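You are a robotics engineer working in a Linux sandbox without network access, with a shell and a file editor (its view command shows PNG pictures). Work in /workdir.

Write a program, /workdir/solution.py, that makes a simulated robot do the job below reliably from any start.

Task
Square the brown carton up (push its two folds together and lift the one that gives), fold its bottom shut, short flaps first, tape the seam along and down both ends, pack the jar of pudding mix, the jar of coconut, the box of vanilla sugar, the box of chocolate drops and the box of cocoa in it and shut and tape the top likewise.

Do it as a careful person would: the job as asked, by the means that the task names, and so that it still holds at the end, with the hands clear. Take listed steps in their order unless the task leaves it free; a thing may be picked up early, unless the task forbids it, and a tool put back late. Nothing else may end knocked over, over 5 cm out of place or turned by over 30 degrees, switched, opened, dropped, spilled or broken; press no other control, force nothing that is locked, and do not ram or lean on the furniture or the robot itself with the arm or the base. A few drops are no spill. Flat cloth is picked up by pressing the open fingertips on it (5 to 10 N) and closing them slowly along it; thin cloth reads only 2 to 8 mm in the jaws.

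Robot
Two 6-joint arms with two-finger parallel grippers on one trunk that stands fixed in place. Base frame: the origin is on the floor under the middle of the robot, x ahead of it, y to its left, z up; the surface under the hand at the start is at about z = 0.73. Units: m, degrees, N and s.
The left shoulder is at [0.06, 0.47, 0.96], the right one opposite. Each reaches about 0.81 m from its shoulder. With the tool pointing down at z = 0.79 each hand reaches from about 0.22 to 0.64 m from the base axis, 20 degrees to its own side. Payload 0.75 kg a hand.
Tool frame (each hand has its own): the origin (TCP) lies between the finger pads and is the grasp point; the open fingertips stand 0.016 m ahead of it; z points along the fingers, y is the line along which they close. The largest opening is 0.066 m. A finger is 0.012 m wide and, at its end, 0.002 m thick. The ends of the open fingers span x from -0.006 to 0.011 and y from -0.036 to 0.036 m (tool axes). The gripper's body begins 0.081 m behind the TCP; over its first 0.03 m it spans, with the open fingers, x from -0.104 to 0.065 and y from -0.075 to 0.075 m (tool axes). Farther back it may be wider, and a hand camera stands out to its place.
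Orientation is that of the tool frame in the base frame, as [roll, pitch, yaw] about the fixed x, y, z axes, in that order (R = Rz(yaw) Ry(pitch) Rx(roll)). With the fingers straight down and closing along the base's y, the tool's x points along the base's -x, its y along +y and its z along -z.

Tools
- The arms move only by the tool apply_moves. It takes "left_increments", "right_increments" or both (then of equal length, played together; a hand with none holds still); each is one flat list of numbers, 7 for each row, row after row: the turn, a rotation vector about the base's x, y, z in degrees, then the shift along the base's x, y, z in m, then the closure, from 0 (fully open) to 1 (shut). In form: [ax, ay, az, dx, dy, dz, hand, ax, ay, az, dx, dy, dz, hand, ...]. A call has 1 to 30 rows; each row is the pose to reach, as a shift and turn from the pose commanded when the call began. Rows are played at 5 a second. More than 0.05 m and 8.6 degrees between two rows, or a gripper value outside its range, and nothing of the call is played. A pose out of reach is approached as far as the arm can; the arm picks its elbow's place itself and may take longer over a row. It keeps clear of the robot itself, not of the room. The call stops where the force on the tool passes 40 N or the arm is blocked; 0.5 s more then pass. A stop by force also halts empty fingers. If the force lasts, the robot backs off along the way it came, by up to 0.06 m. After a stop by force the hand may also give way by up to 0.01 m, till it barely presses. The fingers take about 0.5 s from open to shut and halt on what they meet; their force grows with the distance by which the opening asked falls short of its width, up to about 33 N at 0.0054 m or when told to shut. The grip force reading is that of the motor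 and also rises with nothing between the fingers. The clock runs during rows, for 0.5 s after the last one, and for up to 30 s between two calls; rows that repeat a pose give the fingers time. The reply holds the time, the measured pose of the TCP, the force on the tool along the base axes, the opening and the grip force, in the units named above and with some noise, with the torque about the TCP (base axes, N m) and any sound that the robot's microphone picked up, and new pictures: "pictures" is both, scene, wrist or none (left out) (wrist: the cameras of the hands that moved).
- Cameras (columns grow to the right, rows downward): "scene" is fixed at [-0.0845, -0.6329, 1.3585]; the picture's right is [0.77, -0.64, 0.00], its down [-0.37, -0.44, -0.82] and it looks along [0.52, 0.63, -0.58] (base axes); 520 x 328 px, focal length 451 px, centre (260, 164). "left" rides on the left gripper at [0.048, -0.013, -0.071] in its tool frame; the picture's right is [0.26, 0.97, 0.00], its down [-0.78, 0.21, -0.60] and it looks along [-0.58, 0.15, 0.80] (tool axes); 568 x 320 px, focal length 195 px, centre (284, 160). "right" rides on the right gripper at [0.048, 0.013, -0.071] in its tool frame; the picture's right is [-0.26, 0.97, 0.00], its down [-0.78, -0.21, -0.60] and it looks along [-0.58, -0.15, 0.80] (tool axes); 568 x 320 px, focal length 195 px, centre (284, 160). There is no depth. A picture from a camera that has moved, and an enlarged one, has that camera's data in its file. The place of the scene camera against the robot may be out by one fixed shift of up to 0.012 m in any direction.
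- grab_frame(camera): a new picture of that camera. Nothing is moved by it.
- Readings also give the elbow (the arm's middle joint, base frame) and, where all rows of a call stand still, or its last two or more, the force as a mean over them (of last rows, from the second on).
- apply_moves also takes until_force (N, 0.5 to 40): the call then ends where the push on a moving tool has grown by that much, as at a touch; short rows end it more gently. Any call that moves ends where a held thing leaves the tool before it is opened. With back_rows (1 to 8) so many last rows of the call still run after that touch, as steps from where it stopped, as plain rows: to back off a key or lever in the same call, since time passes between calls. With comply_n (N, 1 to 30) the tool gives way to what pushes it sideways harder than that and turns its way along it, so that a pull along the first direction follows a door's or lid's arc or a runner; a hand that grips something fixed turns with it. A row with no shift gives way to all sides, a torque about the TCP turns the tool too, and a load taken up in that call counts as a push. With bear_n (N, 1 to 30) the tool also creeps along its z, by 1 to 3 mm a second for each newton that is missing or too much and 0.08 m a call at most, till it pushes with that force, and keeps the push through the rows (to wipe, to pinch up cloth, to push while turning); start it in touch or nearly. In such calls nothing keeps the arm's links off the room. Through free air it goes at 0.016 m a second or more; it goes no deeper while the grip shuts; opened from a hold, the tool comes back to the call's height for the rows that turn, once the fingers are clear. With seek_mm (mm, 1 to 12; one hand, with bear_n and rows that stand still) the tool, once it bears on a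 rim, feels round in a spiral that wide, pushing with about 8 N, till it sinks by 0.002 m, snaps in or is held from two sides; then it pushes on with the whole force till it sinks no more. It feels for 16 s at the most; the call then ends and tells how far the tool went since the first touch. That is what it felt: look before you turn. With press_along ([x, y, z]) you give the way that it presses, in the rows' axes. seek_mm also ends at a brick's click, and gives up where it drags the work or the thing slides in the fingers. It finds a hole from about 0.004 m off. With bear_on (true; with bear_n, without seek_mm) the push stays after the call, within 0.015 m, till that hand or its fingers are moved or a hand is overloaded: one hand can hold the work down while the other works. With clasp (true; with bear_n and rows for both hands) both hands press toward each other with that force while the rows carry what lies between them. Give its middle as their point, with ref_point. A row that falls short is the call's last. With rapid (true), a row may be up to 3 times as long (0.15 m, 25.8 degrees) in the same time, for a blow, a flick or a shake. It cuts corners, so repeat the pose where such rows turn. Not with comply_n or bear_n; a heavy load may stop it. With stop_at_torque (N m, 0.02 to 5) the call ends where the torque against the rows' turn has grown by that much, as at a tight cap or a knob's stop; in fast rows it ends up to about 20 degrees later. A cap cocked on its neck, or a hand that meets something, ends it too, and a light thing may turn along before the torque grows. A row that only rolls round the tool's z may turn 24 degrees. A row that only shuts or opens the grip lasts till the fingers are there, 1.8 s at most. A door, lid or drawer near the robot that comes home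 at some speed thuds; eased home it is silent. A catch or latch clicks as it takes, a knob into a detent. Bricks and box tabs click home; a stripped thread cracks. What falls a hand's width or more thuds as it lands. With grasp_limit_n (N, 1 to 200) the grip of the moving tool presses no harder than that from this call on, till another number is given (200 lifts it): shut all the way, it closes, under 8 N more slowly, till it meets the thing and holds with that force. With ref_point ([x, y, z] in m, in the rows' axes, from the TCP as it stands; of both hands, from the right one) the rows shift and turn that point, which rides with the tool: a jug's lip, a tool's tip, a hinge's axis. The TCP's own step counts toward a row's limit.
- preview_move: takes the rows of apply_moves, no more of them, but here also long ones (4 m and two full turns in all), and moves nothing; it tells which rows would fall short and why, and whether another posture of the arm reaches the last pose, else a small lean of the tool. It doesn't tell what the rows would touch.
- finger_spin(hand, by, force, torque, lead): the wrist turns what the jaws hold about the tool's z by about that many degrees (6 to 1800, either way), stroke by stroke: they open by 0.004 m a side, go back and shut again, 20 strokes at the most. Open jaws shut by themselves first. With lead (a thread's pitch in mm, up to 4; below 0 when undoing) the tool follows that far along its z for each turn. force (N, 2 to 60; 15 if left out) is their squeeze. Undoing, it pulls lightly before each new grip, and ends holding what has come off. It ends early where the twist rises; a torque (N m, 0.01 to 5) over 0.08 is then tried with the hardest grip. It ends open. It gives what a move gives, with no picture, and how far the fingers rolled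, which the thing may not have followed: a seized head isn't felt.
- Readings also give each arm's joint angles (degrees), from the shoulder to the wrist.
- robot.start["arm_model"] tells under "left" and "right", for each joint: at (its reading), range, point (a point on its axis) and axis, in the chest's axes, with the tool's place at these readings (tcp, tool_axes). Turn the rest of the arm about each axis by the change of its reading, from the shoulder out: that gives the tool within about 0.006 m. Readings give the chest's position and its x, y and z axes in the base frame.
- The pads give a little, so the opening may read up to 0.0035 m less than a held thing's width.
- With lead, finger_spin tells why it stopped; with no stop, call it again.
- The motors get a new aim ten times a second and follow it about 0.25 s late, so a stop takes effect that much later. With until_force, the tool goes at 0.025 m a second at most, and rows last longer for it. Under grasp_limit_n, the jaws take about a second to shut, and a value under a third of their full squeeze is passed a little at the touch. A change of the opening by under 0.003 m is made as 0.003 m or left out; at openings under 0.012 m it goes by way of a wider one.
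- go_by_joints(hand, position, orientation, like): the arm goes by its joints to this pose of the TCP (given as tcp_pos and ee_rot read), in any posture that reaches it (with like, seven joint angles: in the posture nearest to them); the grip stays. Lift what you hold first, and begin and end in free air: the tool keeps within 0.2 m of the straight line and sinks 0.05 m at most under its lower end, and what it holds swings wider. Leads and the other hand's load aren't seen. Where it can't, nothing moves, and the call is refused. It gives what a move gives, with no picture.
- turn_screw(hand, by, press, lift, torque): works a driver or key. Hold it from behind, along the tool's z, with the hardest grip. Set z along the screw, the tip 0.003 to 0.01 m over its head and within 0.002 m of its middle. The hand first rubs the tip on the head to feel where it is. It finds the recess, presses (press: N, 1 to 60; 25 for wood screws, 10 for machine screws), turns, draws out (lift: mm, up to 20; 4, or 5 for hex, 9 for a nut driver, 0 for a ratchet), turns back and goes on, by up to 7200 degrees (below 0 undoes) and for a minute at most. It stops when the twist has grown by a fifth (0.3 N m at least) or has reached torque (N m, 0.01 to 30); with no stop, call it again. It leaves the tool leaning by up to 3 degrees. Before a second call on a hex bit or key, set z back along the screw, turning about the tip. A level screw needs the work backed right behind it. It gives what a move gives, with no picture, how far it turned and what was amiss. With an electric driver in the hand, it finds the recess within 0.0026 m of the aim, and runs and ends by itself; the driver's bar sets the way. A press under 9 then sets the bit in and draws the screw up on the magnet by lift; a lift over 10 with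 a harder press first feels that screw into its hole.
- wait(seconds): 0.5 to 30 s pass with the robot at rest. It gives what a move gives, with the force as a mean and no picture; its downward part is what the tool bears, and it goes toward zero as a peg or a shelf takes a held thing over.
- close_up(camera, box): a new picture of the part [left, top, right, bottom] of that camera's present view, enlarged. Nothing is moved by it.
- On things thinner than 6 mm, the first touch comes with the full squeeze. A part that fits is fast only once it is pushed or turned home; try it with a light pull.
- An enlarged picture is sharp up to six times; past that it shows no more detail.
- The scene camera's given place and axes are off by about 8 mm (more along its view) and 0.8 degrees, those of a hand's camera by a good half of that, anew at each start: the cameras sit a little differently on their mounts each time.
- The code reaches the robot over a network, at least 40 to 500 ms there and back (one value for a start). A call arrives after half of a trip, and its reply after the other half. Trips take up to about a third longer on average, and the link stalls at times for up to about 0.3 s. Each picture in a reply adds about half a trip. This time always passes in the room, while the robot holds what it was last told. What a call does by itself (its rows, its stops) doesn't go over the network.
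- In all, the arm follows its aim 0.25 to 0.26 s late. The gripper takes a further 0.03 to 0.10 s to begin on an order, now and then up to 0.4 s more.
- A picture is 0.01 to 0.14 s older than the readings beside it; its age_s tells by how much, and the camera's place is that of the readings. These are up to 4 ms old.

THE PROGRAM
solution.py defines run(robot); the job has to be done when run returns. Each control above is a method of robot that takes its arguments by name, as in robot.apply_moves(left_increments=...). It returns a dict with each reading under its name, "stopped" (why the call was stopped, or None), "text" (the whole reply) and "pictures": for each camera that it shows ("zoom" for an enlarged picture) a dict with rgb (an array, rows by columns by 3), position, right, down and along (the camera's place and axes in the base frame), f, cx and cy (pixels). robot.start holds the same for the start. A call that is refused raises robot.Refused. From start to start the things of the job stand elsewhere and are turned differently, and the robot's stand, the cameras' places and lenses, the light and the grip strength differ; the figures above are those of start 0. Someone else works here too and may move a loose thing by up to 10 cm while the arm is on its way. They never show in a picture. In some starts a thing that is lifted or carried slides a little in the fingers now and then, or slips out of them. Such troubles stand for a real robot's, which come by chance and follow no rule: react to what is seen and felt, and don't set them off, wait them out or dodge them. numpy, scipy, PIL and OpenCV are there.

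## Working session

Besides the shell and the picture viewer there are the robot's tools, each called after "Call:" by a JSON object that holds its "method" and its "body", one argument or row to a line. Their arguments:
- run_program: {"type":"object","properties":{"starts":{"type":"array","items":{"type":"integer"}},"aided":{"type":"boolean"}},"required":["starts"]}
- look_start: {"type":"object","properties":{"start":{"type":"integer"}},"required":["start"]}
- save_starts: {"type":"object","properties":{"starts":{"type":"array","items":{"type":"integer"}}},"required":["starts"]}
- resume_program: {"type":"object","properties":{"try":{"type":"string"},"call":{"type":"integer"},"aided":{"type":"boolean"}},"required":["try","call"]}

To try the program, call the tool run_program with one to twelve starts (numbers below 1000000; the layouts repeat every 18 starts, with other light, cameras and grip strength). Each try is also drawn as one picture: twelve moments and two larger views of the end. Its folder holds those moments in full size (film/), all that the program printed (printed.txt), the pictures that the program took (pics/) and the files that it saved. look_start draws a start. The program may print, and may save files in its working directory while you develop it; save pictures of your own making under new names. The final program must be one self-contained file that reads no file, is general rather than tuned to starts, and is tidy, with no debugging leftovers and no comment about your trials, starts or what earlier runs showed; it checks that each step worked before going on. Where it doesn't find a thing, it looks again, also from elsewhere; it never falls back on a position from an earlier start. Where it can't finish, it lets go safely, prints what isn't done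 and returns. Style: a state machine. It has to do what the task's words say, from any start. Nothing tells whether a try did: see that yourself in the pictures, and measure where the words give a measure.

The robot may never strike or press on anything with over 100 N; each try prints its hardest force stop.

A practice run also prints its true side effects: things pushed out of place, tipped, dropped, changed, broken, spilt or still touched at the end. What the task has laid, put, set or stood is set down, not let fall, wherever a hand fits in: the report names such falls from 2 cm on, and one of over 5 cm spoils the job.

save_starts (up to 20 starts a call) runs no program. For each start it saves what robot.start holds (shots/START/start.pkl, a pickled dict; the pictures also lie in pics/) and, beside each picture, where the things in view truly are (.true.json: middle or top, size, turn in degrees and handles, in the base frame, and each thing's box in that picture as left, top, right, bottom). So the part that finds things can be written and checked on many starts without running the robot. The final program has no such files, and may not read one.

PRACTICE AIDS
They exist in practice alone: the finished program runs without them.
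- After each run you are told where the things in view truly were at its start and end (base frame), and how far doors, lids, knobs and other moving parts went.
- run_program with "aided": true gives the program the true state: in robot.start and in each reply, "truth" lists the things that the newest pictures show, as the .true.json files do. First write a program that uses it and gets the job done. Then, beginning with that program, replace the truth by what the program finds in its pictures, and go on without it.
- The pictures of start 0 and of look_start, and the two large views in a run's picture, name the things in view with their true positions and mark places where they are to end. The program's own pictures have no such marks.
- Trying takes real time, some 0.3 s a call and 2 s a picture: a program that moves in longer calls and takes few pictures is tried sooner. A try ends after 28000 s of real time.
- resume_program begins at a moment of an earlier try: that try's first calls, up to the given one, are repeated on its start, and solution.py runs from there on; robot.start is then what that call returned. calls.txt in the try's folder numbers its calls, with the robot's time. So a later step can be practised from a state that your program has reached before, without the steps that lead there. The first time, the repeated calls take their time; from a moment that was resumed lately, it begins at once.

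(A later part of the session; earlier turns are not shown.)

View /workdir/runs/096_start183/film.png

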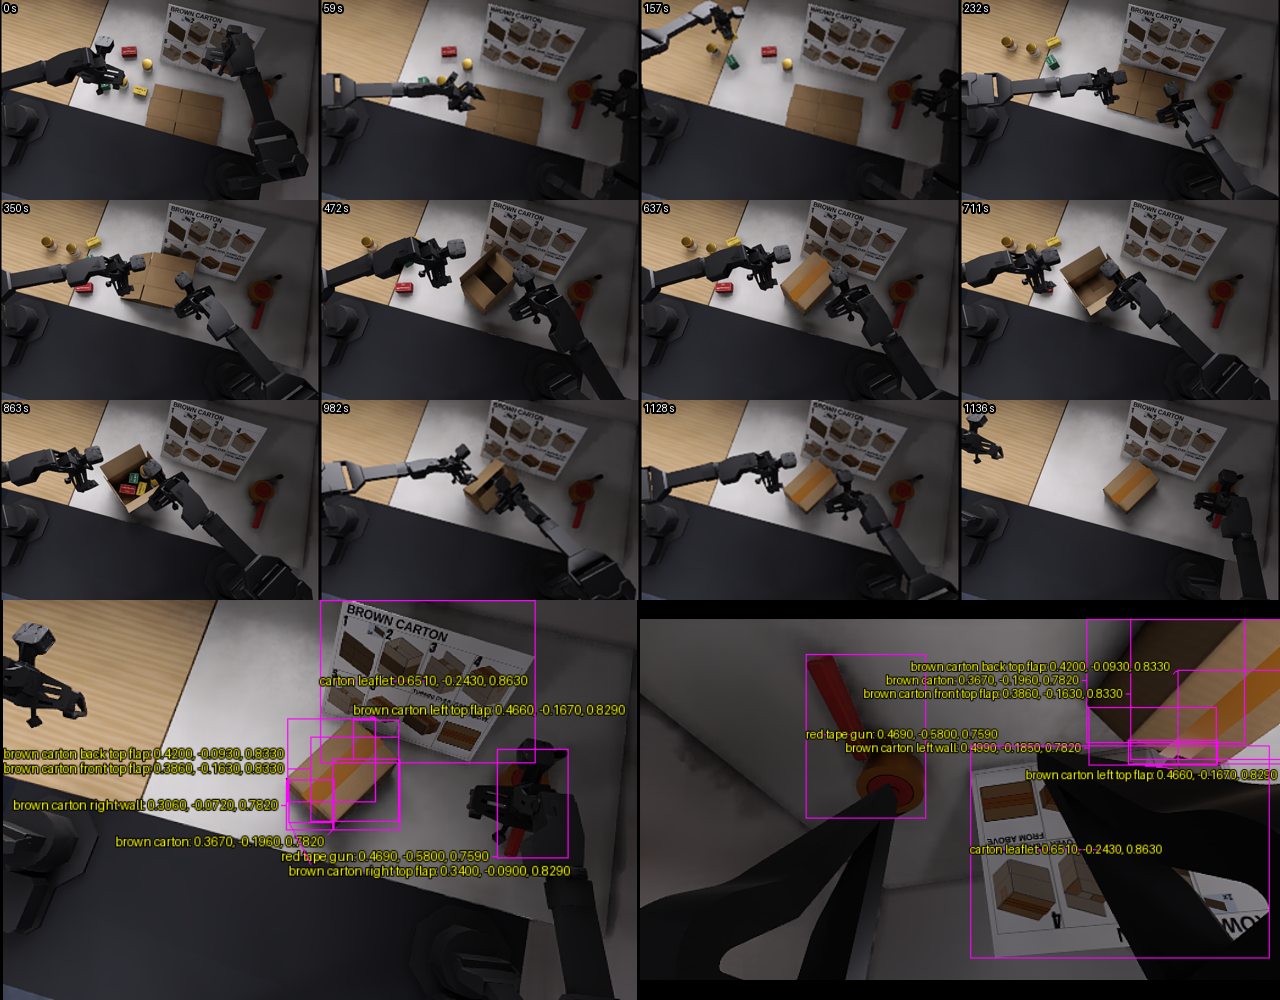

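```bash
cd /workdir; python - <<'E'
import cv2,glob,numpy as np
ims=[]
for d in sorted(glob.glob('runs/096_start*')):
    f=sorted(glob.glob(d+'/film/*'))[-1]
    i=cv2.imread(f)
    i=(255*(i/255.)**0.7).astype(np.uint8)
    i=cv2.resize(i,(426,266),interpolation=cv2.INTER_AREA)
    cv2.putText(i,d[-3:],(5,255),0,0.7,(0,255,0),2)
    ims.append(i)
cv2.imwrite('m.png',np.vstack([np.hstack(ims[i:i+3]) for i in range(0,12,3)]))
E
grep -n "def squeeze" -A130 src/d_job.py
```

```text
588:    def squeeze(self):
589-        """Pushes the two folds together, on past square, and holds them there, since they spring back."""
590-        rig, carton = self.rig, self.carton
591-        opened, v = carton.numbers[3], carton.axes[:, 1]
592-
593-        def stop(y, z):
594-            return {LEFT: tips(carton.at(0, y, z), frame(-v * cos(52) - Z * sin(52), v))}
595-
596-        def astride(angle, inward=0., lower=0.):
597-            y = -0.11 - WIDTH * cos(angle) - CARD * sin(angle) + 0.02 / np.tan(np.radians(max(angle, 72)))
598-            return {RIGHT: finger(carton.at(0, y + inward, WIDTH * sin(angle) - 0.013 - lower),
599-                                  frame(v * cos(72) - Z * sin(72), v))}
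600-
601-        def both(angle):
602-            return {**stop(*np.array([0.111, -0.003]) + np.multiply([0.06, 0.04], np.interp(angle, [92, 110], [0, 1]))),
603-                    **astride(angle, np.interp(angle, [15, 30, 90, 110], [0.005, 0.012, 0.006, 0]),
604-                              np.interp(angle, [60, 90], [0, 0.014]))}
605-
606-        rig.travel({**stop(0.13, 0.06), **astride(opened, -0.022, -0.06)}, settle=1)
607-        rig.go({**stop(0.125, 0.002), **astride(opened, -0.022)}, step=0.015)
608-        rig.go(both(opened), step=0.006)
609-        rig.go(*map(both, np.arange(opened + 3, 122, 3)))
610-        for angle in range(123, 136, 2):
611-            rig.go(both(angle))
612-            note('bend', angle, rig.tip(RIGHT)[2] - TABLE)
613-            if norm(rig.reading['right_wrist_force']) > 29 or rig.pose(RIGHT)[0][2] > rig.arm[RIGHT].p[2] + 0.0115:
614-                break
615-        rig.wait(24)
616-        rig.go(*[astride(angle, 0, 0.005) for angle in range(131, 85, -4)], astride(80, 0, -0.01), astride(78, 0, -0.05))
617-        carton.numbers[3] = 91
618-        rig.obstacles['carton'] = carton.box()
619-        return 'judge_opening'
620-
621-    def stand(self):
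622-        """Takes the lying carton by the upper flap of its open end, and stands it with that end up."""
623-        rig, carton = self.rig, self.carton
624-        if carton.rest == 'lying':
625-            stood, across, foot = Carton('bottom up', [*self.folding_place, 0, 0, 0, 0, 0]), 90, 0.1255
626-            crease = np.array([-0.0505, -WIDTH * cos(carton.numbers[3]), WIDTH + 1.5 * CARD])
627-        else:
628-            stood, across, foot = Carton('upright', [*self.packing_place, 0, 0, 0, 0, 0]), 180, 0.0525
629-            crease = np.array([-0.047, 0, LENGTH + 1.5 * CARD])
630-        middle = (crease + Z * CARD / 2) * [0, 0.5, 0.5]
631-
632-        def carry(tilt, width=0., back=0., lift=None):
633-            axes = Rz(carton.yaw + wrap(stood.yaw - across - carton.yaw) * tilt / 90) @ Ry(tilt)
634-            flap, start = Ry(np.interp(tilt, [0, 30], [bend, 0])), carton.at(*middle)
635-            centre = start + (stood.origin - start) * tilt / 90
636-            lift = np.interp(tilt, [0, 45, 75, 90], [0.012, 0.04, 0.04, 0.02]) if lift is None else lift
637-            centre[2] = TABLE + foot * sin(tilt) + middle[2] * cos(tilt) + lift
638-            R = flap @ frame(Rz(azimuth) @ X, side)
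639-            return tips(centre + axes @ (crease - middle + flap @ [-0.04, 0, 0] - R[:, 2] * back), axes @ R, width)
640-
641-        plans = []
642-        for hand, azimuth, side, bend in itertools.product(HANDS, range(-30, 31, 15), (-Z, Z), (8, 18)):
643-            below = -0.04 * sin(bend)
644-            path = ([carry(0, 0.058, 0.055, below + 0.03), carry(0, 0.058, 0.055, below), carry(0, 0.058, 0, 0)]
645-                    + [carry(tilt) for tilt in range(5, 91, 5)] + [carry(90, lift=-0.001), carry(90, 0.04, 0.045, 0)])
646-            plans.append((hand, path, abs(azimuth) / 10 + bend / 10))
647-        hand, path = rig.best(plans, roomy=0.015)
648-        keys = [{hand: goal} for goal in path]
649-        self.stand_by(OTHER[hand])
650-        rig.travel(keys[0])
651-        rig.go(keys[1], settle=1)
652-        rig.go(keys[2], step=0.015)
653-        self.pinch(hand)
654-        self.turning_into(stood)
655-        rig.go(*keys[3:-2])
656-        note('hanging')
657-        rig.go(keys[-2], step=0.005)
658-        rig.grip(hand, 0.04)
659-        rig.go(keys[-1], step=0.015)
660-        return 'judge_rest'
661-
662-    def pinch(self, hand):
663-        if not 0.0012 < self.rig.grip(hand, 0) < 0.01:
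664-            raise Trouble(f'the {hand} hand has not got the flap')
665-
666-    def turning_into(self, carton):
667-        self.carton, self.unturned = carton, self.carton
668-        self.rig.obstacles['carton'] = carton.box()
669-
670-    def judge_rest(self):
671-        """Tells whether the carton has been turned or rests as before, and what comes next."""
672-        rest = self.inspect().rest
673-        self.count(f'turning the carton from {rest}')
674-        if rest == 'bottom up':
675-            return 'tip_over' if 'taping the bottom' in self.done else 'fold_shorts'
676-        return {'lying': 'judge_opening', 'on its side': 'stand', 'upright': 'splay'}[rest]
677-
678-    # ------------------------------------------------------------ shutting an end
679-
680-    def shift(self, place):
681-        """Takes the standing carton to a place by one of its long flaps; False if it is there already."""
682-        rig, carton = self.rig, self.inspect()
683-        error = place - carton.numbers[:3]
684-        if norm(error[:2]) < 0.018 and abs(error[2]) < 6:
685-            return False
686-        self.count('shifting the carton', 8)
687-
688-        def carry(part, lift, width=0., back=0.):
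689-            there = Carton(carton.rest, [*(carton.numbers[:3] + error * part), *carton.numbers[3:]])
690-            R = there.axes @ Rx(carton.angle(out) * out[1]) @ Ry(lean) @ Rz(roll) @ DOWN
691-            return tips(there.on_flap(out, carton.angle(out), 0.04) + Z * lift - R[:, 2] * back, R, width)
692-
693-        plans = []
694-        for hand, out, roll, lean in itertools.product(HANDS, (Y, -Y), (0, 180), (0, 15, -15, 30, -30)):
695-            path = ([carry(0, 0, 0.05, 0.055), carry(0, 0, 0.05)] + [carry(part, 0.006) for part in np.linspace(0, 1, 6)]
696-                    + [carry(1, -0.002), carry(1, 0, 0.045, 0.055)])
697-            plans.append((hand, path, abs(lean) / 5))
698-        hand, path = rig.best(plans)
699-        self.stand_by(OTHER[hand])
700-        rig.travel({hand: path[0]}, settle=1)
701-        rig.go({hand: path[1]}, step=0.015)
702-        self.pinch(hand)
703-        rig.go(*[{hand: goal} for goal in path[2:-1]], step=0.012, spin=4)
704-        rig.grip(hand, 0.045)
705-        rig.go({hand: path[-1]}, step=0.02)
706-        carton.numbers[:3] = place
707-        rig.obstacles['carton'] = carton.box()
708-        return True
709-
710-    def fold_shorts(self):
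711-        """Creases both short flaps well past level, so that they spring back to just over it."""
712-        if self.shift(self.folding_place):
713-            return 'fold_shorts'
714-        rig, carton = self.rig, self.carton
715-        most = 130 if carton.rest == 'bottom up' else 112
716-
717-        def press(angle, force=0, rise=0.):
718-            goals = {}
```

View /workdir/m.png

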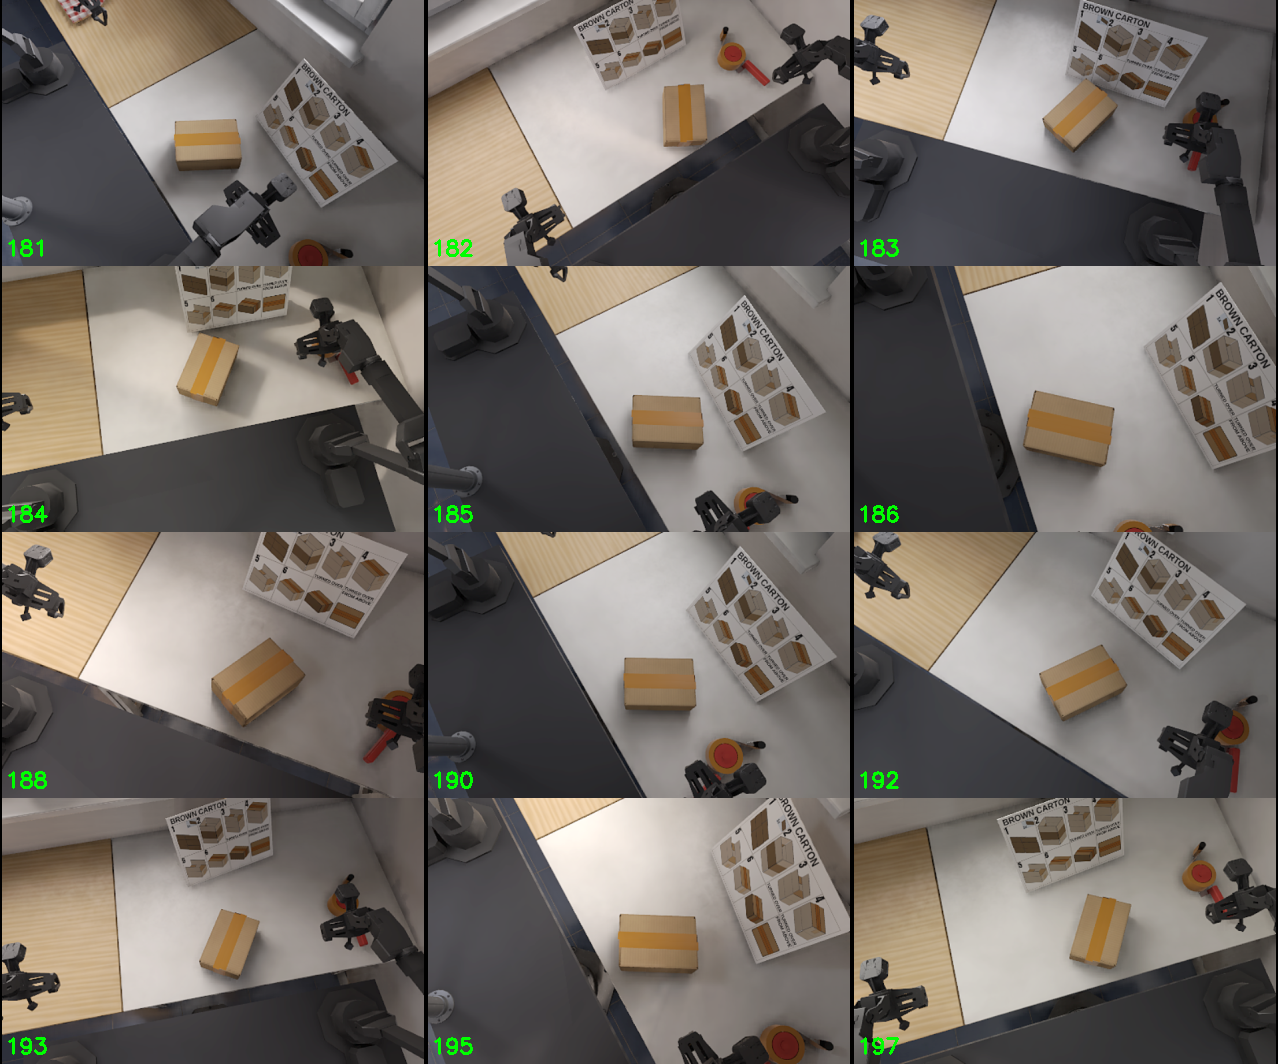

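```bash
cd /workdir; head -c 600 runs/096_start183/calls.txt; echo ...; grep -n -i "stop" runs/096_start183/calls.txt | cut -c1-300 | head; ls runs/096_start183/pics | head -60 | tr '\n' ' '; echo; grep -n -i "stop" runs/096_start193/calls.txt | cut -c1-300 | head; cat runs/096_start193/printed.txt
```

```text
1 0.8 s go_by_joints
2 1.7 s go_by_joints
3 4.0 s apply_moves
4 4.1 s grab_frame
5 4.2 s grab_frame
6 4.4 s grab_frame
7 11.8 s apply_moves
8 13.2 s apply_moves
9 13.3 s grab_frame
10 18.2 s apply_moves
11 18.4 s grab_frame
12 22.5 s apply_moves
13 22.6 s grab_frame
14 24.6 s apply_moves
15 24.7 s grab_frame
16 28.6 s apply_moves
17 28.8 s grab_frame
18 35.3 s apply_moves
19 35.4 s grab_frame
20 41.5 s apply_moves
21 41.7 s grab_frame
22 46.1 s apply_moves
23 46.2 s grab_frame
24 52.9 s apply_moves
25 54.0 s apply_moves
26 54.1 s grab_frame
27 58.8 s apply_moves
28 58.9 s grab_frame
29 61.0 s ...
000_left.json 000_left.png 000_right.json 000_right.png 000_scene.json 000_scene.png 004_scene.json 004_scene.png 005_left.json 005_left.png 006_right.json 006_right.png 010_right.json 010_right.png 013_right.json 013_right.png 015_right.json 015_right.png 018_right.json 018_right.png 020_right.json 020_right.png 023_right.json 023_right.png 026_right.json 026_right.png 028_left.json 028_left.png 032_left.json 032_left.png 035_left.json 035_left.png 037_left.json 037_left.png 040_left.json 040_left.png 042_left.json 042_left.png 045_left.json 045_left.png 047_left.json 047_left.png 050_left.json 050_left.png 052_left.json 052_left.png 055_left.json 055_left.png 057_left.json 057_left.png 060_left.json 060_left.png 076_left.json 076_left.png 093_left.json 093_left.png 110_left.json 110_left.png 126_left.json 126_left.png 
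clear: stopped in row 3 (left hand): the force on the tool passed its limit at 40 N (the readings are from after the stop); the commanded pose is now the measured one
pack: stopped in row 5 (left hand): the held thing left the tool; the commanded pose is now the measured one
The carton is packed, shut and taped.
```

```bash
cd /workdir; sed -n 1,135p src/d_job.py
```

```text
# ---------------------------------------------------------------- the job

WORK_AREA = (0.1, 0.85, -0.85, 0.75)
EMPTY = 0.015  # an opening under which the fingers have lost what they held
ATTEMPTS = 5
# Where each of the goods goes in the carton (along and across its seam), and the hand's yaw, lean and tilt there.
SLOTS = {'jar of pudding mix': (-0.075, 0.032, 143, -28, 0), 'jar of coconut': (-0.067, -0.037, 232, -27, -3),
         'box of vanilla sugar': (-0.007, 0.028, 230, 6, -5), 'box of chocolate drops': (0.057, -0.005, 139, 9, -5),
         'box of cocoa': (0.005, -0.035, 230, -3, 3)}
# Where the job goes on after trouble, if not in the same state.
AFTER_TROUBLE = {'tell_jars': 'clear', 'pry': 'judge_opening', 'squeeze': 'judge_opening', 'stand': 'judge_rest',
                 'tip_over': 'judge_rest', 'hold_shut': 'stow_gun', 'tape': 'stow_gun', 'pack': 'splay', 'retrieve': 'splay'}
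STEPS = ('squaring the carton up', 'shutting the bottom', 'taping the bottom', *('packing the ' + name for name in SLOTS),
         'shutting the top', 'taping the top')


class Grasp(NamedTuple):
    """A way to take a thing: the hand's goal in the thing's frame, and how askew the hand comes at it."""
    hand: str
    goal: Goal
    askew: np.ndarray = np.eye(3)
    cost: float = 0

    def holding(self, p, R, back=0., width=None):
        """The hand's goal when it holds the thing at that pose, or is drawn back from it."""
        axes = R @ self.goal.R
        return Goal(p + R @ self.goal.p - axes[:, 2] * back, axes, self.goal.width if width is None else width)

    def taking(self, place, back=0., width=None):
        pivot, R = self.goal.p + self.goal.R @ FINGERTIP / 2, Rz(place[2])
        return self.holding(on_table(*place[:2]) + R @ (pivot - self.askew @ pivot), R @ self.askew, back, width)

    def righted(self, thing):
        """The same hold on a fallen thing when that stands again, a box on either end; None if the hand can't stand it."""
        upright, spin, shift, _ = thing.fall
        middle = shift + spin[:, 2] * upright.size[2] / 2
        if upright.turns and self.goal.R[:, 2] @ spin[:, 2] > 0:
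            spin = Rz(180) @ spin
        p, R = (self.goal.p - middle) @ spin + Z * upright.size[2] / 2, spin.T @ self.goal.R
        lowest = (moved(hand_balls(66), p, R) @ [0, 0, 1, -1]).min()
        return Grasp(self.hand, Goal(p, R, self.goal.width)) if R[2, 2] < -0.45 and lowest > 0.006 else None


GUN_GRASP = Grasp(RIGHT, Goal(np.array([-0.047, -0.0176, 0.024]), Ry(-53) @ DOWN @ Rz(180), 0.05))
ROLLER, ROLLER_RADIUS = np.array([0.141, -0.05, 0.029]), 0.0125
# The tape on the gun: its roll, and the band from there round the roller.
GUN_TAPE = [drum(0.033, 0.01, 0.053, 0.005, 0.053),
            np.vstack([drum(*ROLLER[:2], ROLLER_RADIUS, 0.005, 0.053), [0.08, 0.02, 0.005], [0.08, 0.02, 0.053]])]


class Roller:
    """Guides the tape gun by its roller: x along the carton's seam, z up from its top."""

    def __init__(self, rig, carton, grasp):
        self.rig, self.axes, self.origin = rig, carton.axes, carton.at(0, 0, carton.hinge + CARD / 2)
        self.grasp, self.trim = grasp, np.zeros(3)
        rig.arm[RIGHT].lever = (ROLLER - grasp.goal.p) @ grasp.goal.R

    def at(self):
        p, R = self.rig.pose(RIGHT)
        return (p + R @ self.rig.arm[RIGHT].lever - self.origin) @ self.axes

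    def goal(self, x, z, pitch, push=(0, 0)):
        gun = self.axes @ Rz(180) @ Ry(pitch) @ Rx(90)
        point = self.origin + self.axes @ (self.trim + [x, 0, z])
        return self.grasp.holding(point - gun @ ROLLER, gun, width=0)._replace(push=self.axes @ [push[0], 0, push[1]])

    def to(self, x, z, pitch, push=(0, 0)):
        """Moves, learns how far the arm trails where it doesn't press, and tells what was heard."""
        self.rig.heard = ''
        self.rig.go({RIGHT: self.goal(x, z, pitch, push)}, step=0.01, spin=3)
        self.trim += 0.6 * np.clip([x, 0, z] - self.at(), -0.01, 0.01) * np.equal([push[0], 0, push[1]], 0)
        note('roll', [x, z], pitch, self.at(), self.trim, np.round(push, 1), self.rig.opening(RIGHT), self.rig.heard, look=False)
        return self.rig.heard

    def lay(self, inward, level, stations, pitch, force):
        """Rolls through stations on a face, and counts how often tape is heard to rip off the roll."""
        places = [(level, station) if inward[0] else (station, level) for station in stations]
        return sum(self.to(*place, pitch, np.multiply(inward, force)).count('rip') for place in places)


class Job:
    """The state machine. Each state is a method that returns the name of the next one."""

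    def __init__(self, robot):
        self.rig = Rig(robot)
        self.sight = Sight(self.rig)
        self.goods, self.gun = goods(), tape_gun()
        self.carton = self.unturned = self.gun_home = None
        self.holding, self.tries, self.done, self.views, self.strips = {}, {}, set(), [], 0
        self.state = self.resume = 'survey'

    def run(self):
        while self.state:
            self.step()

    def step(self):
        state = self.state
        try:
            self.state = getattr(self, state)()
        except Defeat as defeat:
            print(f'giving up: {defeat}')
            self.state = 'finish'
        except Exception as trouble:
            print(f'{state}: {trouble}')
            faulted(trouble)
            if state != 'recover':
                self.resume = AFTER_TROUBLE.get(state, state)
            self.state = 'recover' if self.tried(state) <= ATTEMPTS * (1 + (state in ('clear', 'recover'))) else 'finish'

    def tried(self, name):
        """Counts one more try of something at this stage of the job."""
        stage = name, len(self.done)
        self.tries[stage] = self.tries.get(stage, 0) + 1
        return self.tries[stage]

    def count(self, name, most=ATTEMPTS):
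        if self.tried(name) > most:
            raise Defeat(f'{name} has failed {most} times')

    def end(self):
        """The end of the carton that is being shut."""
        return 'bottom' if self.carton.rest == 'bottom up' else 'top'

    def recover(self):
        """Gets both hands clear after trouble, and sets down any of the goods that they hold."""
        rig, lost = self.rig, {}
        for hand in (RIGHT, LEFT):
            if hand in self.holding and rig.opening(hand) < EMPTY:
                lost[hand] = self.let_go(hand, OPEN)
                lost[hand].place = np.r_[rig.pose(hand)[0][:2], lost[hand].place[2]]
            self.back_off(hand)
        for hand in HANDS:
            rig.anchor(hand)
        for hand, thing in lost.items():
```

```bash
cd /workdir; sed -n 440,590p src/d_job.py
```

```text
                self.pick(thing, lambda: self.grasps(thing, hand) or self.grasps(thing, hand, awkward=True))
                self.put_aside(hand)
                return True
        return False

    def draw_nearer(self, thing):
        """Slides a thing over the table, under two fingertips."""
        rig, plans = self.rig, []
        self.count('drawing nearer')
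        self.search(thing, LEFT)
        top = on_table(*thing.place[:2]) + Z * thing.size[2]
        for hand, dip, aside, roll in itertools.product(HANDS, (65, 55, 45, 35), range(-60, 61, 20), (0, 180)):
            R = tool(heading(top - SHOULDER[hand]), dip, roll)
            way = Rz(heading(SHOULDER[hand] - top) + aside) @ X
            path = [tips(top + way * (far - 0.006) + Z * z, R, 0.02, -Z * force) for far, z, force in
                    ((0, 0.05, 0), (0, 0.015, 0), (0, 0, 4), (0.04, 0, 4), (0.08, 0, 4), (0.08, 0.05, 0))]
            room, spare = rig.rate(hand, path, ignore=[thing.name])
            track = np.vstack([moved(thing.balls, top * [1, 1, 0] + Z * TABLE + way * far, Rz(thing.place[2])) for far in (0.04, 0.08)])
            room = min(room, box_gap(track, [box for name, box in rig.obstacles.items() if name != thing.name]))
            plans.append((min(room, 0.015) * 2000 + min(spare, 15) + dip / 10 - abs(aside) / 10 + 5 * (hand == LEFT), hand, way, path))
        _, hand, way, path = max(plans, key=lambda plan: plan[0])
        self.stand_by(OTHER[hand])
        rig.travel({hand: path[0]}, settle=1)
        rig.go(*[{hand: goal} for goal in path[1:]], step=0.008)
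        thing.place = thing.place + way * 0.08
        self.search(thing, hand)

    def put_aside(self, hand):
        """Sets what a hand holds down on a free spot: upright if it can, else so that it can be righted next time."""
        rig, (thing, grasp) = self.rig, self.holding[hand]
        if thing.fall:
            upright, spin, _, floor = thing.fall
            righted = grasp.righted(thing)
            thing.become(upright if righted else upright.lying(spin, 0), thing.place)
            grasp = righted or grasp._replace(goal=shifted(grasp.goal, -Z * floor))
            self.holding[hand] = thing, grasp
        held = heading(rig.arm[hand].R[:, 1]) - heading(grasp.goal.R[:, 1]) - heading(rig.arm[hand].p - SHOULDER[hand])
        options = itertools.product(self.free_spots(thing, hand), sorted(range(-150, 181, 30), key=abs))
        for (x, y), more in sorted(options, key=lambda option: abs(option[1]) > 60):
            yaw = heading([x, y] - SHOULDER[hand][:2]) + (90 if thing.toppled else held) + more
            down = grasp.holding(on_table(x, y), Rz(yaw), width=0)
            away = grasp.holding(on_table(x, y), Rz(yaw), 0.07)
            room, spare = rig.rate(hand, [shifted(down, Z * 0.06), shifted(down, Z * 0.015)._replace(width=OPEN), away])
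            if room > 0.012 and spare > 12:
                break
        else:
            raise Trouble(f'there is no room for the {thing.name}')
        rig.travel({hand: shifted(down, Z * 0.06)}, settle=1)
        self.check_hold(hand)
        rig.go({hand: shifted(down, Z * 0.01)}, step=0.015)
        rig.go({hand: shifted(down, -Z * 0.002)}, step=0.006)
        thing.place = np.array([x, y, yaw])
        rig.obstacles[thing.name] = thing.box()
        self.let_go(hand, grasp.goal.width)
        rig.go({hand: away}, step=0.02)

    def stand_by(self, hand):
        """Takes a hand back to its own side."""
        p = SHOULDER[hand] + [0.28, 0.03 * MIRROR[hand], 0.03]
        if norm(self.rig.arm[hand].p - p) > 0.16:
            self.rig.travel({hand: Goal(p, tool(0, 80))})

    # ------------------------------------------------------------ squaring the carton up

    def position(self):
        """Slides the flat carton, under two fingertips, to where both hands have room."""
        rig, carton = self.rig, self.inspect()
        nearest = self.nearest + 0.01 * self.tries.get(('pry', 0), 0)
        self.opening_place[0] = max(self.opening_place[0], nearest + 0.008)
        error = self.opening_place - carton.numbers[:3]
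        if norm(error[:2]) < 0.015 and abs(error[2]) < 4 and carton.numbers[0] > nearest:
            return 'pry'
        self.count('sliding the carton', 9)
        self.stand_by(LEFT)

        detour = max(0, 0.003 * abs(error[2]) - norm(error[:2]) / 2)

        def press(part, height, force=0):
            """The carton turns with the fingers only while it slides, so a short way is made longer."""
            x, y, yaw = carton.numbers[:3] + error * part + Y * detour * (1 - abs(2 * part - 1))
            return {RIGHT: tips(on_table(x, y) + Rz(yaw) @ [0, -0.09, height], Rz(yaw) @ DOWN, OPEN, -Z * force)}

        rig.travel(press(0, 0.04), settle=1)
        for height in (0.012, 0.008, 0.004, 0):
            rig.go(press(0, height), step=0.008)
            top = rig.tip(RIGHT)[2] - TABLE
            if top > height + 0.0035:
                break
        rig.go(*[press(part, top, 12) for part in (0, 0.25, 0.5, 0.75, 1)], step=0.006, spin=2)
        note('slid', top, look=False)
        rig.go(press(1, 0.02), press(1, 0.07))
        carton.numbers[:3] = self.opening_place
        rig.obstacles['carton'] = carton.box()
        return 'position'

    def pinning(self, carton):
        """Goals for the left fingertips at the flat carton's near edge, and how far it can be opened beside them."""
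        def pin(x, z, force=0):
            return {LEFT: tips(carton.at(x, -0.005, z) + R[:, 0] * 0.005, R, 0, -Z * force)}

        for dip, lean, most in ((48, 6, 47), (52, 7, 46), (56, 8, 44)):
            R = Rz(carton.yaw + 22) @ frame(-Y * cos(dip) - Z * sin(dip), Y) @ Ry(-lean)
            if self.rig.rate(LEFT, [pin(-0.134, z)[LEFT] for z in (0.05, 0)])[1] > 10:
                break
        return pin, most

    def pry(self):
        """One fingertip pins the lower layer by the strip of flap that it shows; another lifts the right fold."""
        rig, carton = self.rig, self.carton
        pin, most = self.pinning(carton)
        lifting = carton.axes @ frame(Y * cos(52) - Z * sin(52), Y)

        def wedge(y, z):
            return {RIGHT: finger(carton.at(-0.11, y, z), lifting)}

        def lift(angle, under=0.018):
            return wedge(-0.11 - WIDTH * cos(angle) + under, WIDTH * sin(angle) - 0.008)

        rig.travel({**pin(-0.134, 0.05), **wedge(-0.277, 0.05)})
        rig.go({**pin(-0.134, 0.012), **wedge(-0.277, 0.012)}, settle=1)
        rig.go({**pin(-0.134, -0.003), **wedge(-0.277, -0.002)}, step=0.005)
        table, ground = rig.tip(LEFT)[2] - TABLE, (rig.tip(RIGHT) - lifting[:, 1] * OPEN / 2)[2] - TABLE
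        rig.go(pin(-0.133, table + 0.011), pin(-0.13, table + 0.006), step=0.004, settle=3)
        note('over', (rig.tip(LEFT) - rig.arm[LEFT].R[:, 0] * 0.005 - carton.origin) @ carton.axes - Z * table, ground, look=False)
        strip = -0.1195 + 0.0015 * self.tries.get(('prying', 0), 0)
        rig.go({**pin(strip, table + 0.006), **wedge(-0.277, ground - 0.001)}, step=0.004)
        rig.go(pin(strip - 0.0005, table + 0.003, 20), rows=3)
        note('pin', (rig.tip(LEFT) - rig.arm[LEFT].R[:, 0] * 0.005 - carton.origin) @ carton.axes - Z * table)
        if rig.tip(LEFT)[2] < TABLE + table + 0.006:
            rig.go(wedge(-0.252, ground), lift(10, 0.012), lift(20), lift(30), lift(40), lift(most, 0.014), step=0.006)
            note('lifted')
            rig.wait(4)
            rig.go(lift(40, 0.01), lift(30, 0), lift(22, -0.025), step=0.01)
        rig.go(wedge(-0.29, 0.1), step=0.02)
        rig.go(pin(-0.128, 0.012), pin(-0.14, 0.06), step=0.012)
        carton.numbers[3] = 12
        rig.obstacles['carton'] = carton.box()
        return 'judge_opening'

    def judge_opening(self):
        """Goes on when the carton is square, or, after three squeezes, so nearly that its flaps will square it."""
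        opened = self.inspect().numbers[3]
        if opened > (85 if self.tries.get(('squeezing', 0), 0) < 3 else 78):
            self.done.add('squaring the carton up')
            return 'stand'
        self.count('prying' if opened < 7 else 'squeezing')
        return 'position' if opened < 7 else 'squeeze'

    def squeeze(self):
        """Pushes the two folds together, on past square, and holds them there, since they spring back."""
        rig, carton = self.rig, self.carton
```

```bash
cd /workdir; awk '$2>225 && $2<470' runs/096_start183/calls.txt | tr '\n' ';'; echo; ls runs/096_start183/pics/*.png | sed 's/.*\///' | awk -F_ '$1>120 && $1<300' | tr '\n' ' '; cat build.py | head -70
```

```text
124 226.6 s apply_moves;125 228.1 s apply_moves;126 232.1 s apply_moves;127 232.2 s grab_frame;128 232.4 s grab_frame;129 232.6 s grab_frame;130 236.1 s apply_moves;131 237.1 s apply_moves;132 238.0 s apply_moves;133 239.4 s apply_moves;134 241.2 s apply_moves;135 242.1 s apply_moves;136 243.3 s apply_moves;137 244.5 s apply_moves;138 250.6 s apply_moves;139 255.2 s wait;140 258.0 s apply_moves;141 259.3 s apply_moves;142 261.3 s apply_moves;143 264.4 s apply_moves;144 264.5 s grab_frame;145 264.7 s grab_frame;146 264.9 s grab_frame;147 267.5 s apply_moves;148 268.4 s apply_moves;149 269.8 s apply_moves;150 271.4 s apply_moves;151 277.4 s apply_moves;152 279.1 s apply_moves;153 279.9 s go_by_joints;154 280.8 s go_by_joints;155 283.7 s apply_moves;156 283.8 s grab_frame;157 284.0 s grab_frame;158 284.2 s grab_frame;159 286.3 s apply_moves;160 286.5 s grab_frame;161 286.6 s grab_frame;162 286.8 s grab_frame;163 290.5 s apply_moves;164 291.4 s apply_moves;165 293.0 s apply_moves;166 294.9 s apply_moves;167 299.4 s apply_moves;168 301.0 s apply_moves;169 302.6 s apply_moves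;170 303.5 s go_by_joints;171 304.4 s go_by_joints;172 307.7 s apply_moves;173 307.8 s grab_frame;174 308.0 s grab_frame;175 308.2 s grab_frame;176 311.9 s apply_moves;177 312.8 s apply_moves;178 314.4 s apply_moves;179 316.2 s apply_moves;180 320.8 s apply_moves;181 322.4 s apply_moves;182 324.1 s apply_moves;183 325.0 s go_by_joints;184 325.9 s go_by_joints;185 329.1 s apply_moves;186 329.3 s grab_frame;187 329.4 s grab_frame;188 329.6 s grab_frame;189 333.3 s apply_moves;190 334.1 s apply_moves;191 335.8 s apply_moves;192 337.6 s apply_moves;193 342.1 s apply_moves;194 343.8 s apply_moves;195 345.4 s apply_moves;196 346.3 s go_by_joints;197 347.2 s go_by_joints;198 350.1 s apply_moves;199 350.2 s grab_frame;200 350.4 s grab_frame;201 350.5 s grab_frame;202 354.2 s apply_moves;203 355.0 s apply_moves;204 356.4 s apply_moves;205 358.2 s apply_moves;206 364.3 s apply_moves;207 365.1 s apply_moves;208 389.8 s wait;209 393.4 s apply_moves;210 396.8 s apply_moves;211 396.9 s grab_frame;212 397.1 s grab_frame;213 397.2 s grab_frame;214 400.3 s apply_moves;215 403.5 s apply_moves;216 404.5 s apply_moves;217 405.3 s apply_moves;218 406.8 s apply_moves;219 408.4 s apply_moves;220 415.0 s apply_moves;221 415.9 s apply_moves;222 417.6 s apply_moves;223 419.0 s apply_moves;224 420.4 s apply_moves;225 423.7 s apply_moves;226 423.8 s grab_frame;227 424.0 s grab_frame;228 424.2 s grab_frame;229 425.3 s apply_moves;230 425.4 s grab_frame;231 425.6 s grab_frame;232 425.8 s grab_frame;233 428.3 s apply_moves;234 429.6 s apply_moves;235 430.4 s apply_moves;236 434.9 s apply_moves;237 447.5 s wait;238 449.7 s apply_moves;239 451.8 s apply_moves;240 451.9 s grab_frame;241 452.1 s grab_frame;242 452.3 s grab_frame;243 456.0 s apply_moves;244 458.5 s apply_moves;245 459.3 s apply_moves;246 460.7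 s apply_moves;247 462.2 s apply_moves;248 466.2 s apply_moves;249 467.6 s apply_moves;250 468.9 s apply_moves;
126_left.png 141_scene.png 142_left.png 143_right.png 152_scene.png 153_left.png 154_right.png 171_scene.png 172_left.png 173_right.png 184_scene.png 185_left.png 186_right.png 188_scene.png 189_left.png 190_right.png 202_scene.png 203_left.png 204_right.png 216_scene.png 217_left.png 218_right.png 230_scene.png 231_left.png 232_right.png 243_scene.png 244_left.png 245_right.png 259_scene.png 260_left.png 261_right.png 263_scene.png 264_left.png 265_right.png 274_scene.png 275_left.png 276_right.png 286_scene.png 287_left.png 288_right.png import glob,re,sys
src='\n\n'.join(open(f).read() for f in sorted(glob.glob('/workdir/src/*.py')))
if len(sys.argv)>1 and sys.argv[1]=='final':
    src=re.sub(r'(?m)^ *(note|packed|faulted|found_note)\(.*\)\n','',src)
    src=src.replace("""        best = first(sorted(rated, key=lambda plan: plan[0]), 'no hand has room to work at the carton')
        return best[1:]""","""        return first(sorted(rated, key=lambda plan: plan[0]), 'no hand has room to work at the carton')[1:]""")
    open('/workdir/solution.py','w').write(src)
else:
    dev=open('/workdir/dev.py').read().replace("exec(open('/workdir/hooks.py').read())",open('/workdir/hooks.py').read())
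    if len(sys.argv)>2: dev+=open('/workdir/'+sys.argv[2]).read()
    open('/workdir/solution.py','w').write(src+'\nSTOP_AT=%r\n'%(sys.argv[1] if len(sys.argv)>1 else None)+dev)
compile(open('/workdir/solution.py').read(),'solution.py','exec')
```

```bash
cd /workdir; cat src/b_rig.py
```

```text
# ---------------------------------------------------------------- moving the arms

# How far each joint trails its aim: by friction, by more friction and by sag for each metre of the
# leverage that the arm's weight has on it, and by giving way to each N m of a push.
FRICTION, MORE_FRICTION = np.array([0.22, 0.42, 0.42, 0.2, 0.28, 0.25]), np.array([0, 0.62, 0.16, 1, 0, 0])
SAG, GIVE = np.array([0, 1.2, 0.5, 2.5, 1.3, 0]), np.array([0.25, 0.2, 0.2, 0.75, 0.5, 5.5])
STAND = Box(np.array([0, 0, 0.6]), np.eye(3), np.array([0.183, 0.615, 0.24]))
FURNITURE = [Box(np.array([0.5, 0, TABLE - 0.25]), np.eye(3), np.array([1, 2, 0.245])), STAND]


def fell_short(text, rows):
    """Whether the reply to a move tells of a row that was missed widely, or of the last one."""
    misses = re.findall(r'row (\d+): [^;]*; short by ([\d.]+) m and ([\d.]+) deg', text)
    return 'as far as the arm can' in text and not (
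        misses and all(int(row) < rows and float(shift) < 0.015 and float(spin) < 6 for row, shift, spin in misses))


class Arm:
    """One arm's plan in true joint angles, and the aim that brings its soft joints there."""

    def __init__(self, hand, reading):
        self.hand = hand
        self.zero = np.zeros(6)       # true joint angles less the read ones
        self.width = OPEN
        self.load = np.zeros((0, 4))  # what it carries, as balls in the tool frame
        self.lever = np.zeros(3)      # where it pushes, in the tool frame
        self.adopt(reading)

    def read_joints(self, reading):
        return np.delete(reading[self.hand + '_joint angles'], 2)

    def read_pose(self, reading):
        return (np.array(reading[self.hand + '_tcp_pos']),
                Rotation.from_euler('xyz', reading[self.hand + '_ee_rot'], degrees=True).as_matrix())

    def adopt(self, reading):
        """Plan on from where the arm stands."""
        self.sent = self.read_pose(reading)
        self.q = self.read_joints(reading) + self.zero
        self.p, self.R = links(self.hand, self.q)[:2]
        self.way, self.bias, self.push = np.zeros(6), np.zeros(6), np.zeros(3)

    def rezero(self, zero):
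        self.q, self.zero = self.q + zero - self.zero, zero
        self.p, self.R = links(self.hand, self.q)[:2]

    def row(self, q):
        """The pose to command, and the closure, for the arm to come to q and exert its push."""
        self.way = np.clip(self.way + (q - self.q) / 0.15, -1, 1)
        self.q, arm = q, links(self.hand, q)
        slopes = jacobian(self.hand, arm)
        torque = np.r_[self.push, np.cross(arm.R @ self.lever, self.push)] @ slopes
        leverage = -slopes[2]
        leverage[1:3] += np.cross([arm.elbow + arm.wrist - 2 * SHOULDER[self.hand], arm.wrist - arm.elbow], -Z) @ arm.axes[1]
        trail = self.way * (FRICTION + MORE_FRICTION * np.abs(leverage)) - SAG * leverage + GIVE * torque
        aim = links(self.hand, q - self.zero + trail + self.bias)
        return aim.p, aim.R, float(np.clip(1 - self.width / OPEN, 0, 1))

    def balls(self, q, width=None, laden=True):
        body = arm_balls(self.hand, q, self.width if width is None else width)
        return np.vstack([body, moved(self.load, *links(self.hand, q)[:2])]) if laden and len(self.load) else body


class Rig:
    """Both arms, and what they have to keep clear of."""

    def __init__(self, robot):
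        self.robot = robot
        self.reading = dict(robot.start)
        self.arm = {hand: Arm(hand, robot.start) for hand in HANDS}
        self.obstacles = {}
        self.heard = ''

    def call(self, control, **arguments):
        try:
            reply = getattr(self.robot, control)(**arguments)
        except self.robot.Refused as refusal:
            raise Trouble(f'{control} was refused: {refusal}')
        self.reading.update(reply)
        self.heard += ' '.join(line for line in reply['text'].split('\n') if line.startswith('heard'))
        return reply

    def wait(self, seconds):
        self.call('wait', seconds=seconds)

    def joints(self, hand):
        return self.arm[hand].read_joints(self.reading) + self.arm[hand].zero

    def pose(self, hand):
        """Where the tool truly is."""
        arm = self.arm[hand]
        p, R = arm.read_pose(self.reading)
        read, true = links(hand, arm.read_joints(self.reading)), links(hand, self.joints(hand))
        return true.p + p - read.p, true.R @ read.R.T @ R

    def tip(self, hand):
        p, R = self.pose(hand)
        return p + R @ FINGERTIP

    def opening(self, hand):
        return self.reading[hand + '_opening']

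    def send(self, rows, **options):
        """Plays rows (hand -> list of pose and closure), cutting up those that are too long."""
        short, at = {hand: [] for hand in rows}, {hand: self.arm[hand].sent for hand in rows}
        for row in zip(*rows.values()):
            steps = {hand: (p - at[hand][0], turn_of(R @ at[hand][1].T), closure)
                     for hand, (p, R, closure) in zip(rows, row)}
            count = int(max(max(norm(shift) / 0.048, norm(spin) / 8.3) for shift, spin, _ in steps.values())) + 1
            for hand, (shift, spin, closure) in steps.items():
                short[hand] += [(at[hand][0] + shift * k / count, turn(spin * k / count) @ at[hand][1], closure)
                                for k in range(1, count + 1)]
                at[hand] = short[hand][-1][:2]
        for first in range(0, max(map(len, short.values())), 30):
            increments = {}
            for hand, path in short.items():
                arm, part = self.arm[hand], path[first:first + 30]
                increments[hand + '_increments'] = [float(value) for p, R, closure in part for value in
                                                    (*turn_of(R @ arm.sent[1].T), *(p - arm.sent[0]), closure)]
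                arm.sent = part[-1][:2]
            reply = self.call('apply_moves', **increments, pictures='none', **options)
            if reply['stopped'] or fell_short(reply['text'], len(part)):
                for hand in rows:
                    self.arm[hand].adopt(reply)
                raise Trouble(reply['stopped'] or 'a pose was out of reach')

    def go(self, *keys, step=0.025, spin=5, rows=1, settle=0, **options):
        """Straight lines through keys (hand -> Goal), at `step` and `spin` a row at most."""
        path = {hand: [] for hand in HANDS if any(hand in key for key in keys)}
        before = {hand: dict(vars(self.arm[hand])) for hand in path}
        for key in keys:
            legs, count = {}, rows
            for hand in path:
                arm = self.arm[hand]
                goal = key.get(hand, Goal(push=arm.push))
                p, R = arm.p if goal.p is None else goal.p, arm.R if goal.R is None else goal.R
                push = np.zeros(3) if goal.push is None else goal.push
                legs[hand] = arm.p, p - arm.p, arm.R, turn_of(R @ arm.R.T), arm.push, push - arm.push
                arm.p, arm.R, arm.width = p, R, arm.width if goal.width is None else goal.width
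                count = max(count, int(np.ceil(max(norm(legs[hand][1]) / step, norm(legs[hand][3]) / spin))))
            for part, (hand, leg) in itertools.product(np.arange(1, count + 1) / count, legs.items()):
                arm, (p, shift, R, roll, push, more) = self.arm[hand], leg
                q = follow(hand, p + shift * part, turn(roll * part) @ R, arm.q)
                if margin(q) < min(0, margin(arm.q) - 0.01):
                    for each in path:
                        vars(self.arm[each]).update(before[each])
                    raise Trouble(f'the {hand} arm cannot follow its path')
                arm.push = push + more * part
                path[hand].append(arm.row(q))
        self.send(path, **options)
        for _ in range(settle):
            self.settle(*path)

    def settle(self, *hands):
        """Takes up what the joints have fallen short by; for hands that touch nothing."""
        hands = [hand for hand in hands if norm(self.pose(hand)[0] - self.arm[hand].p) > 0.0012]
        for hand in hands:
            arm = self.arm[hand]
            short = np.clip(arm.q - self.joints(hand), -2, 2)
            arm.bias = arm.bias + short * 0.6
            arm.way = np.clip(arm.way + np.where(np.abs(short) > 0.15, np.sign(short), 0), -1, 1)
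        if hands:
            self.send({hand: [self.arm[hand].row(self.arm[hand].q)] for hand in hands})

    def by(self, hand, shift, width=None):
        return {hand: Goal(self.arm[hand].p + shift, width=width)}

    def grip(self, hand, width, **options):
        self.go({hand: Goal(width=width, push=self.arm[hand].push)}, rows=3, **options)
        return self.opening(hand)

    def anchor(self, hand):
        """At the start and after a stop the motors' aim is not the measured pose; this ties the two."""
        arm = self.arm[hand]
        q = arm.q - arm.zero
        aim = links(hand, q)
        self.call('go_by_joints', hand=hand, position=aim.p.tolist(), like=np.insert(q, 2, 0).tolist(),
                  orientation=Rotation.from_matrix(aim.R).as_euler('xyz', degrees=True).tolist())
        arm.adopt(self.reading)
        arm.sent = aim.p, aim.R

    def room(self, hand, q, other=None, width=None, ignore=()):
        """How near the arm at q comes to an obstacle or to the balls of the other arm."""
        balls = self.arm[hand].balls(q, width, 'load' not in ignore)
        gap = box_gap(balls, FURNITURE + [box for name, box in self.obstacles.items() if name not in ignore])
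        return gap if other is None else min(gap, ball_gap(balls[::2], other[::2]) - 0.01)

    def route(self, hand, goal, other):
        """A free way in joint space to the joint angles `goal`, with two bends at most."""
        start, dice = self.arm[hand].q, np.random.default_rng(0)
        ends = [(links(hand, q).p, self.room(hand, q, other) - 0.003) for q in (start, goal)]

        def free(a, b):
            count = int(np.abs((b - a) / [4, 4, 4, 8, 8, 10]).max()) + 1
            for part in (dice.permutation(count) + 0.5) / count:
                q = a + (b - a) * part
                at = links(hand, q).p
                if self.room(hand, q, other) < min(0.03, *(gap + 0.2 * norm(at - p) for p, gap in ends)):
                    return False
            return True

        ways = [[start, goal]]
        for i in range(500):
            bend = dice.normal(size=6) * [15, 15, 20, 20, 20, 20] * (0.3 + i / 300) - [0, 12, 0, 0, 0, 0]
            parts = [dice.uniform(0.1, 0.9)] if i % 2 else [0.1, 0.9]
            via = [start + (goal - start) * part + bend for part in parts]
            if all(margin(q) > 5 and q[4] > 10 for q in via):
                ways.append([start, *via, goal])
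        for way in sorted(ways, key=lambda way: np.abs(np.diff(way, axis=0) * [2, 2, 2, 1, 1, 1]).max(1).sum()):
            if all(free(a, b) for a, b in zip(way, way[1:])):
                return self.paced(hand, way)
        raise Trouble(f'the {hand} arm finds no free way')

    def paced(self, hand, way):
        """The joint angles of each row along a way."""
        path, pace = [], 0.7 if len(self.arm[hand].load) else 1
        for a, b in zip(way, way[1:]):
            poses = [links(hand, a + (b - a) * part) for part in np.linspace(0, 1, 6)]
            most = max(max(norm(m.p - n.p) / 0.04, norm(turn_of(m.R @ n.R.T)) / 7.8) for m, n in zip(poses, poses[1:]))
            count = int(max(5 * most, np.abs(b - a).max() / 13) / pace) + 1
            path += [a + (b - a) * k / count for k in range(1, count + 1)]
        return path

    def travel(self, goals, settle=0):
        """Takes hands (hand -> Goal) through free air, both at once where that is safe."""
        ends = {hand: joints_for(hand, goal.p, goal.R) for hand, goal in goals.items()}
        for hand, goal in goals.items():
            if margin(ends[hand]) < 0:
                raise Trouble(f'the {hand} arm cannot reach its goal')
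            arm = self.arm[hand]
            arm.width, arm.bias, arm.push = arm.width if goal.width is None else goal.width, np.zeros(6), np.zeros(3)
        at = {hand: self.arm[hand].balls(self.arm[hand].q) for hand in HANDS}
        order = sorted(goals, key=lambda hand: -ball_gap(self.arm[hand].balls(ends[hand]), at[OTHER[hand]]))
        paths = {}
        for hand in order:
            paths[hand] = self.route(hand, ends[hand], at[OTHER[hand]])
            at[hand] = self.arm[hand].balls(ends[hand])
        if len(order) == 2:
            first, second = order
            for lag in range(0, len(paths[first]) + 4, 4):
                late = [self.arm[second].q] * lag + paths[second]
                pairs = zip(paths[first][1::2], (late + late[-1:] * len(paths[first]))[1::2])
                if all(ball_gap(self.arm[first].balls(a)[::2], self.arm[second].balls(b)[::2]) > 0.05 for a, b in pairs):
                    break
            paths[second] = late
        count = max(map(len, paths.values()))
        rows = {hand: [self.arm[hand].row(q) for q in (path + path[-1:] * count)[:count]] for hand, path in paths.items()}
        for hand in goals:
            self.arm[hand].p, self.arm[hand].R = links(hand, ends[hand])[:2]
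        self.send(rows)
        for hand in goals:
            if np.abs(self.joints(hand) - ends[hand]).max() > 8:
                self.arm[hand].adopt(self.reading)
                raise Trouble(f'the {hand} arm ended in another posture')
        for _ in range(settle):
            self.settle(*goals)

    def rate(self, hand, goals, ignore=(), other=None):
        """The least room (m) along a path of goals, and its least margin (degrees) to a joint's end or a straight wrist."""
        q, room, spare = None, np.inf, np.inf
        for goal in goals:
            last, q = q, joints_for(hand, goal.p, goal.R, q)
            if margin(q) < 0 or (last is not None and np.abs(q - last)[3] > 70):
                return -1., -99.
            room, spare = min(room, self.room(hand, q, other, goal.width, ignore)), min(spare, margin(q), abs(q[4]))
        return room, spare

    def best(self, plans, roomy=0.02, ample=25):
        """Of plans (hand, path, cost) at the carton, the hand and path with the most room and margin for the cost."""
        rated = []
        for hand, path, cost in plans:
            room, spare = self.rate(hand, path, ignore=['carton'])
            if room > -0.01:
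                rated.append((cost - min(room, roomy) * 1000 - min(spare, ample), hand, path))
        best = first(sorted(rated, key=lambda plan: plan[0]), 'no hand has room to work at the carton')
        note('best', -best[0], best[1], plans[[path is best[2] for _, path, _ in plans].index(True)][2], look=False)
        return best[1:]
```

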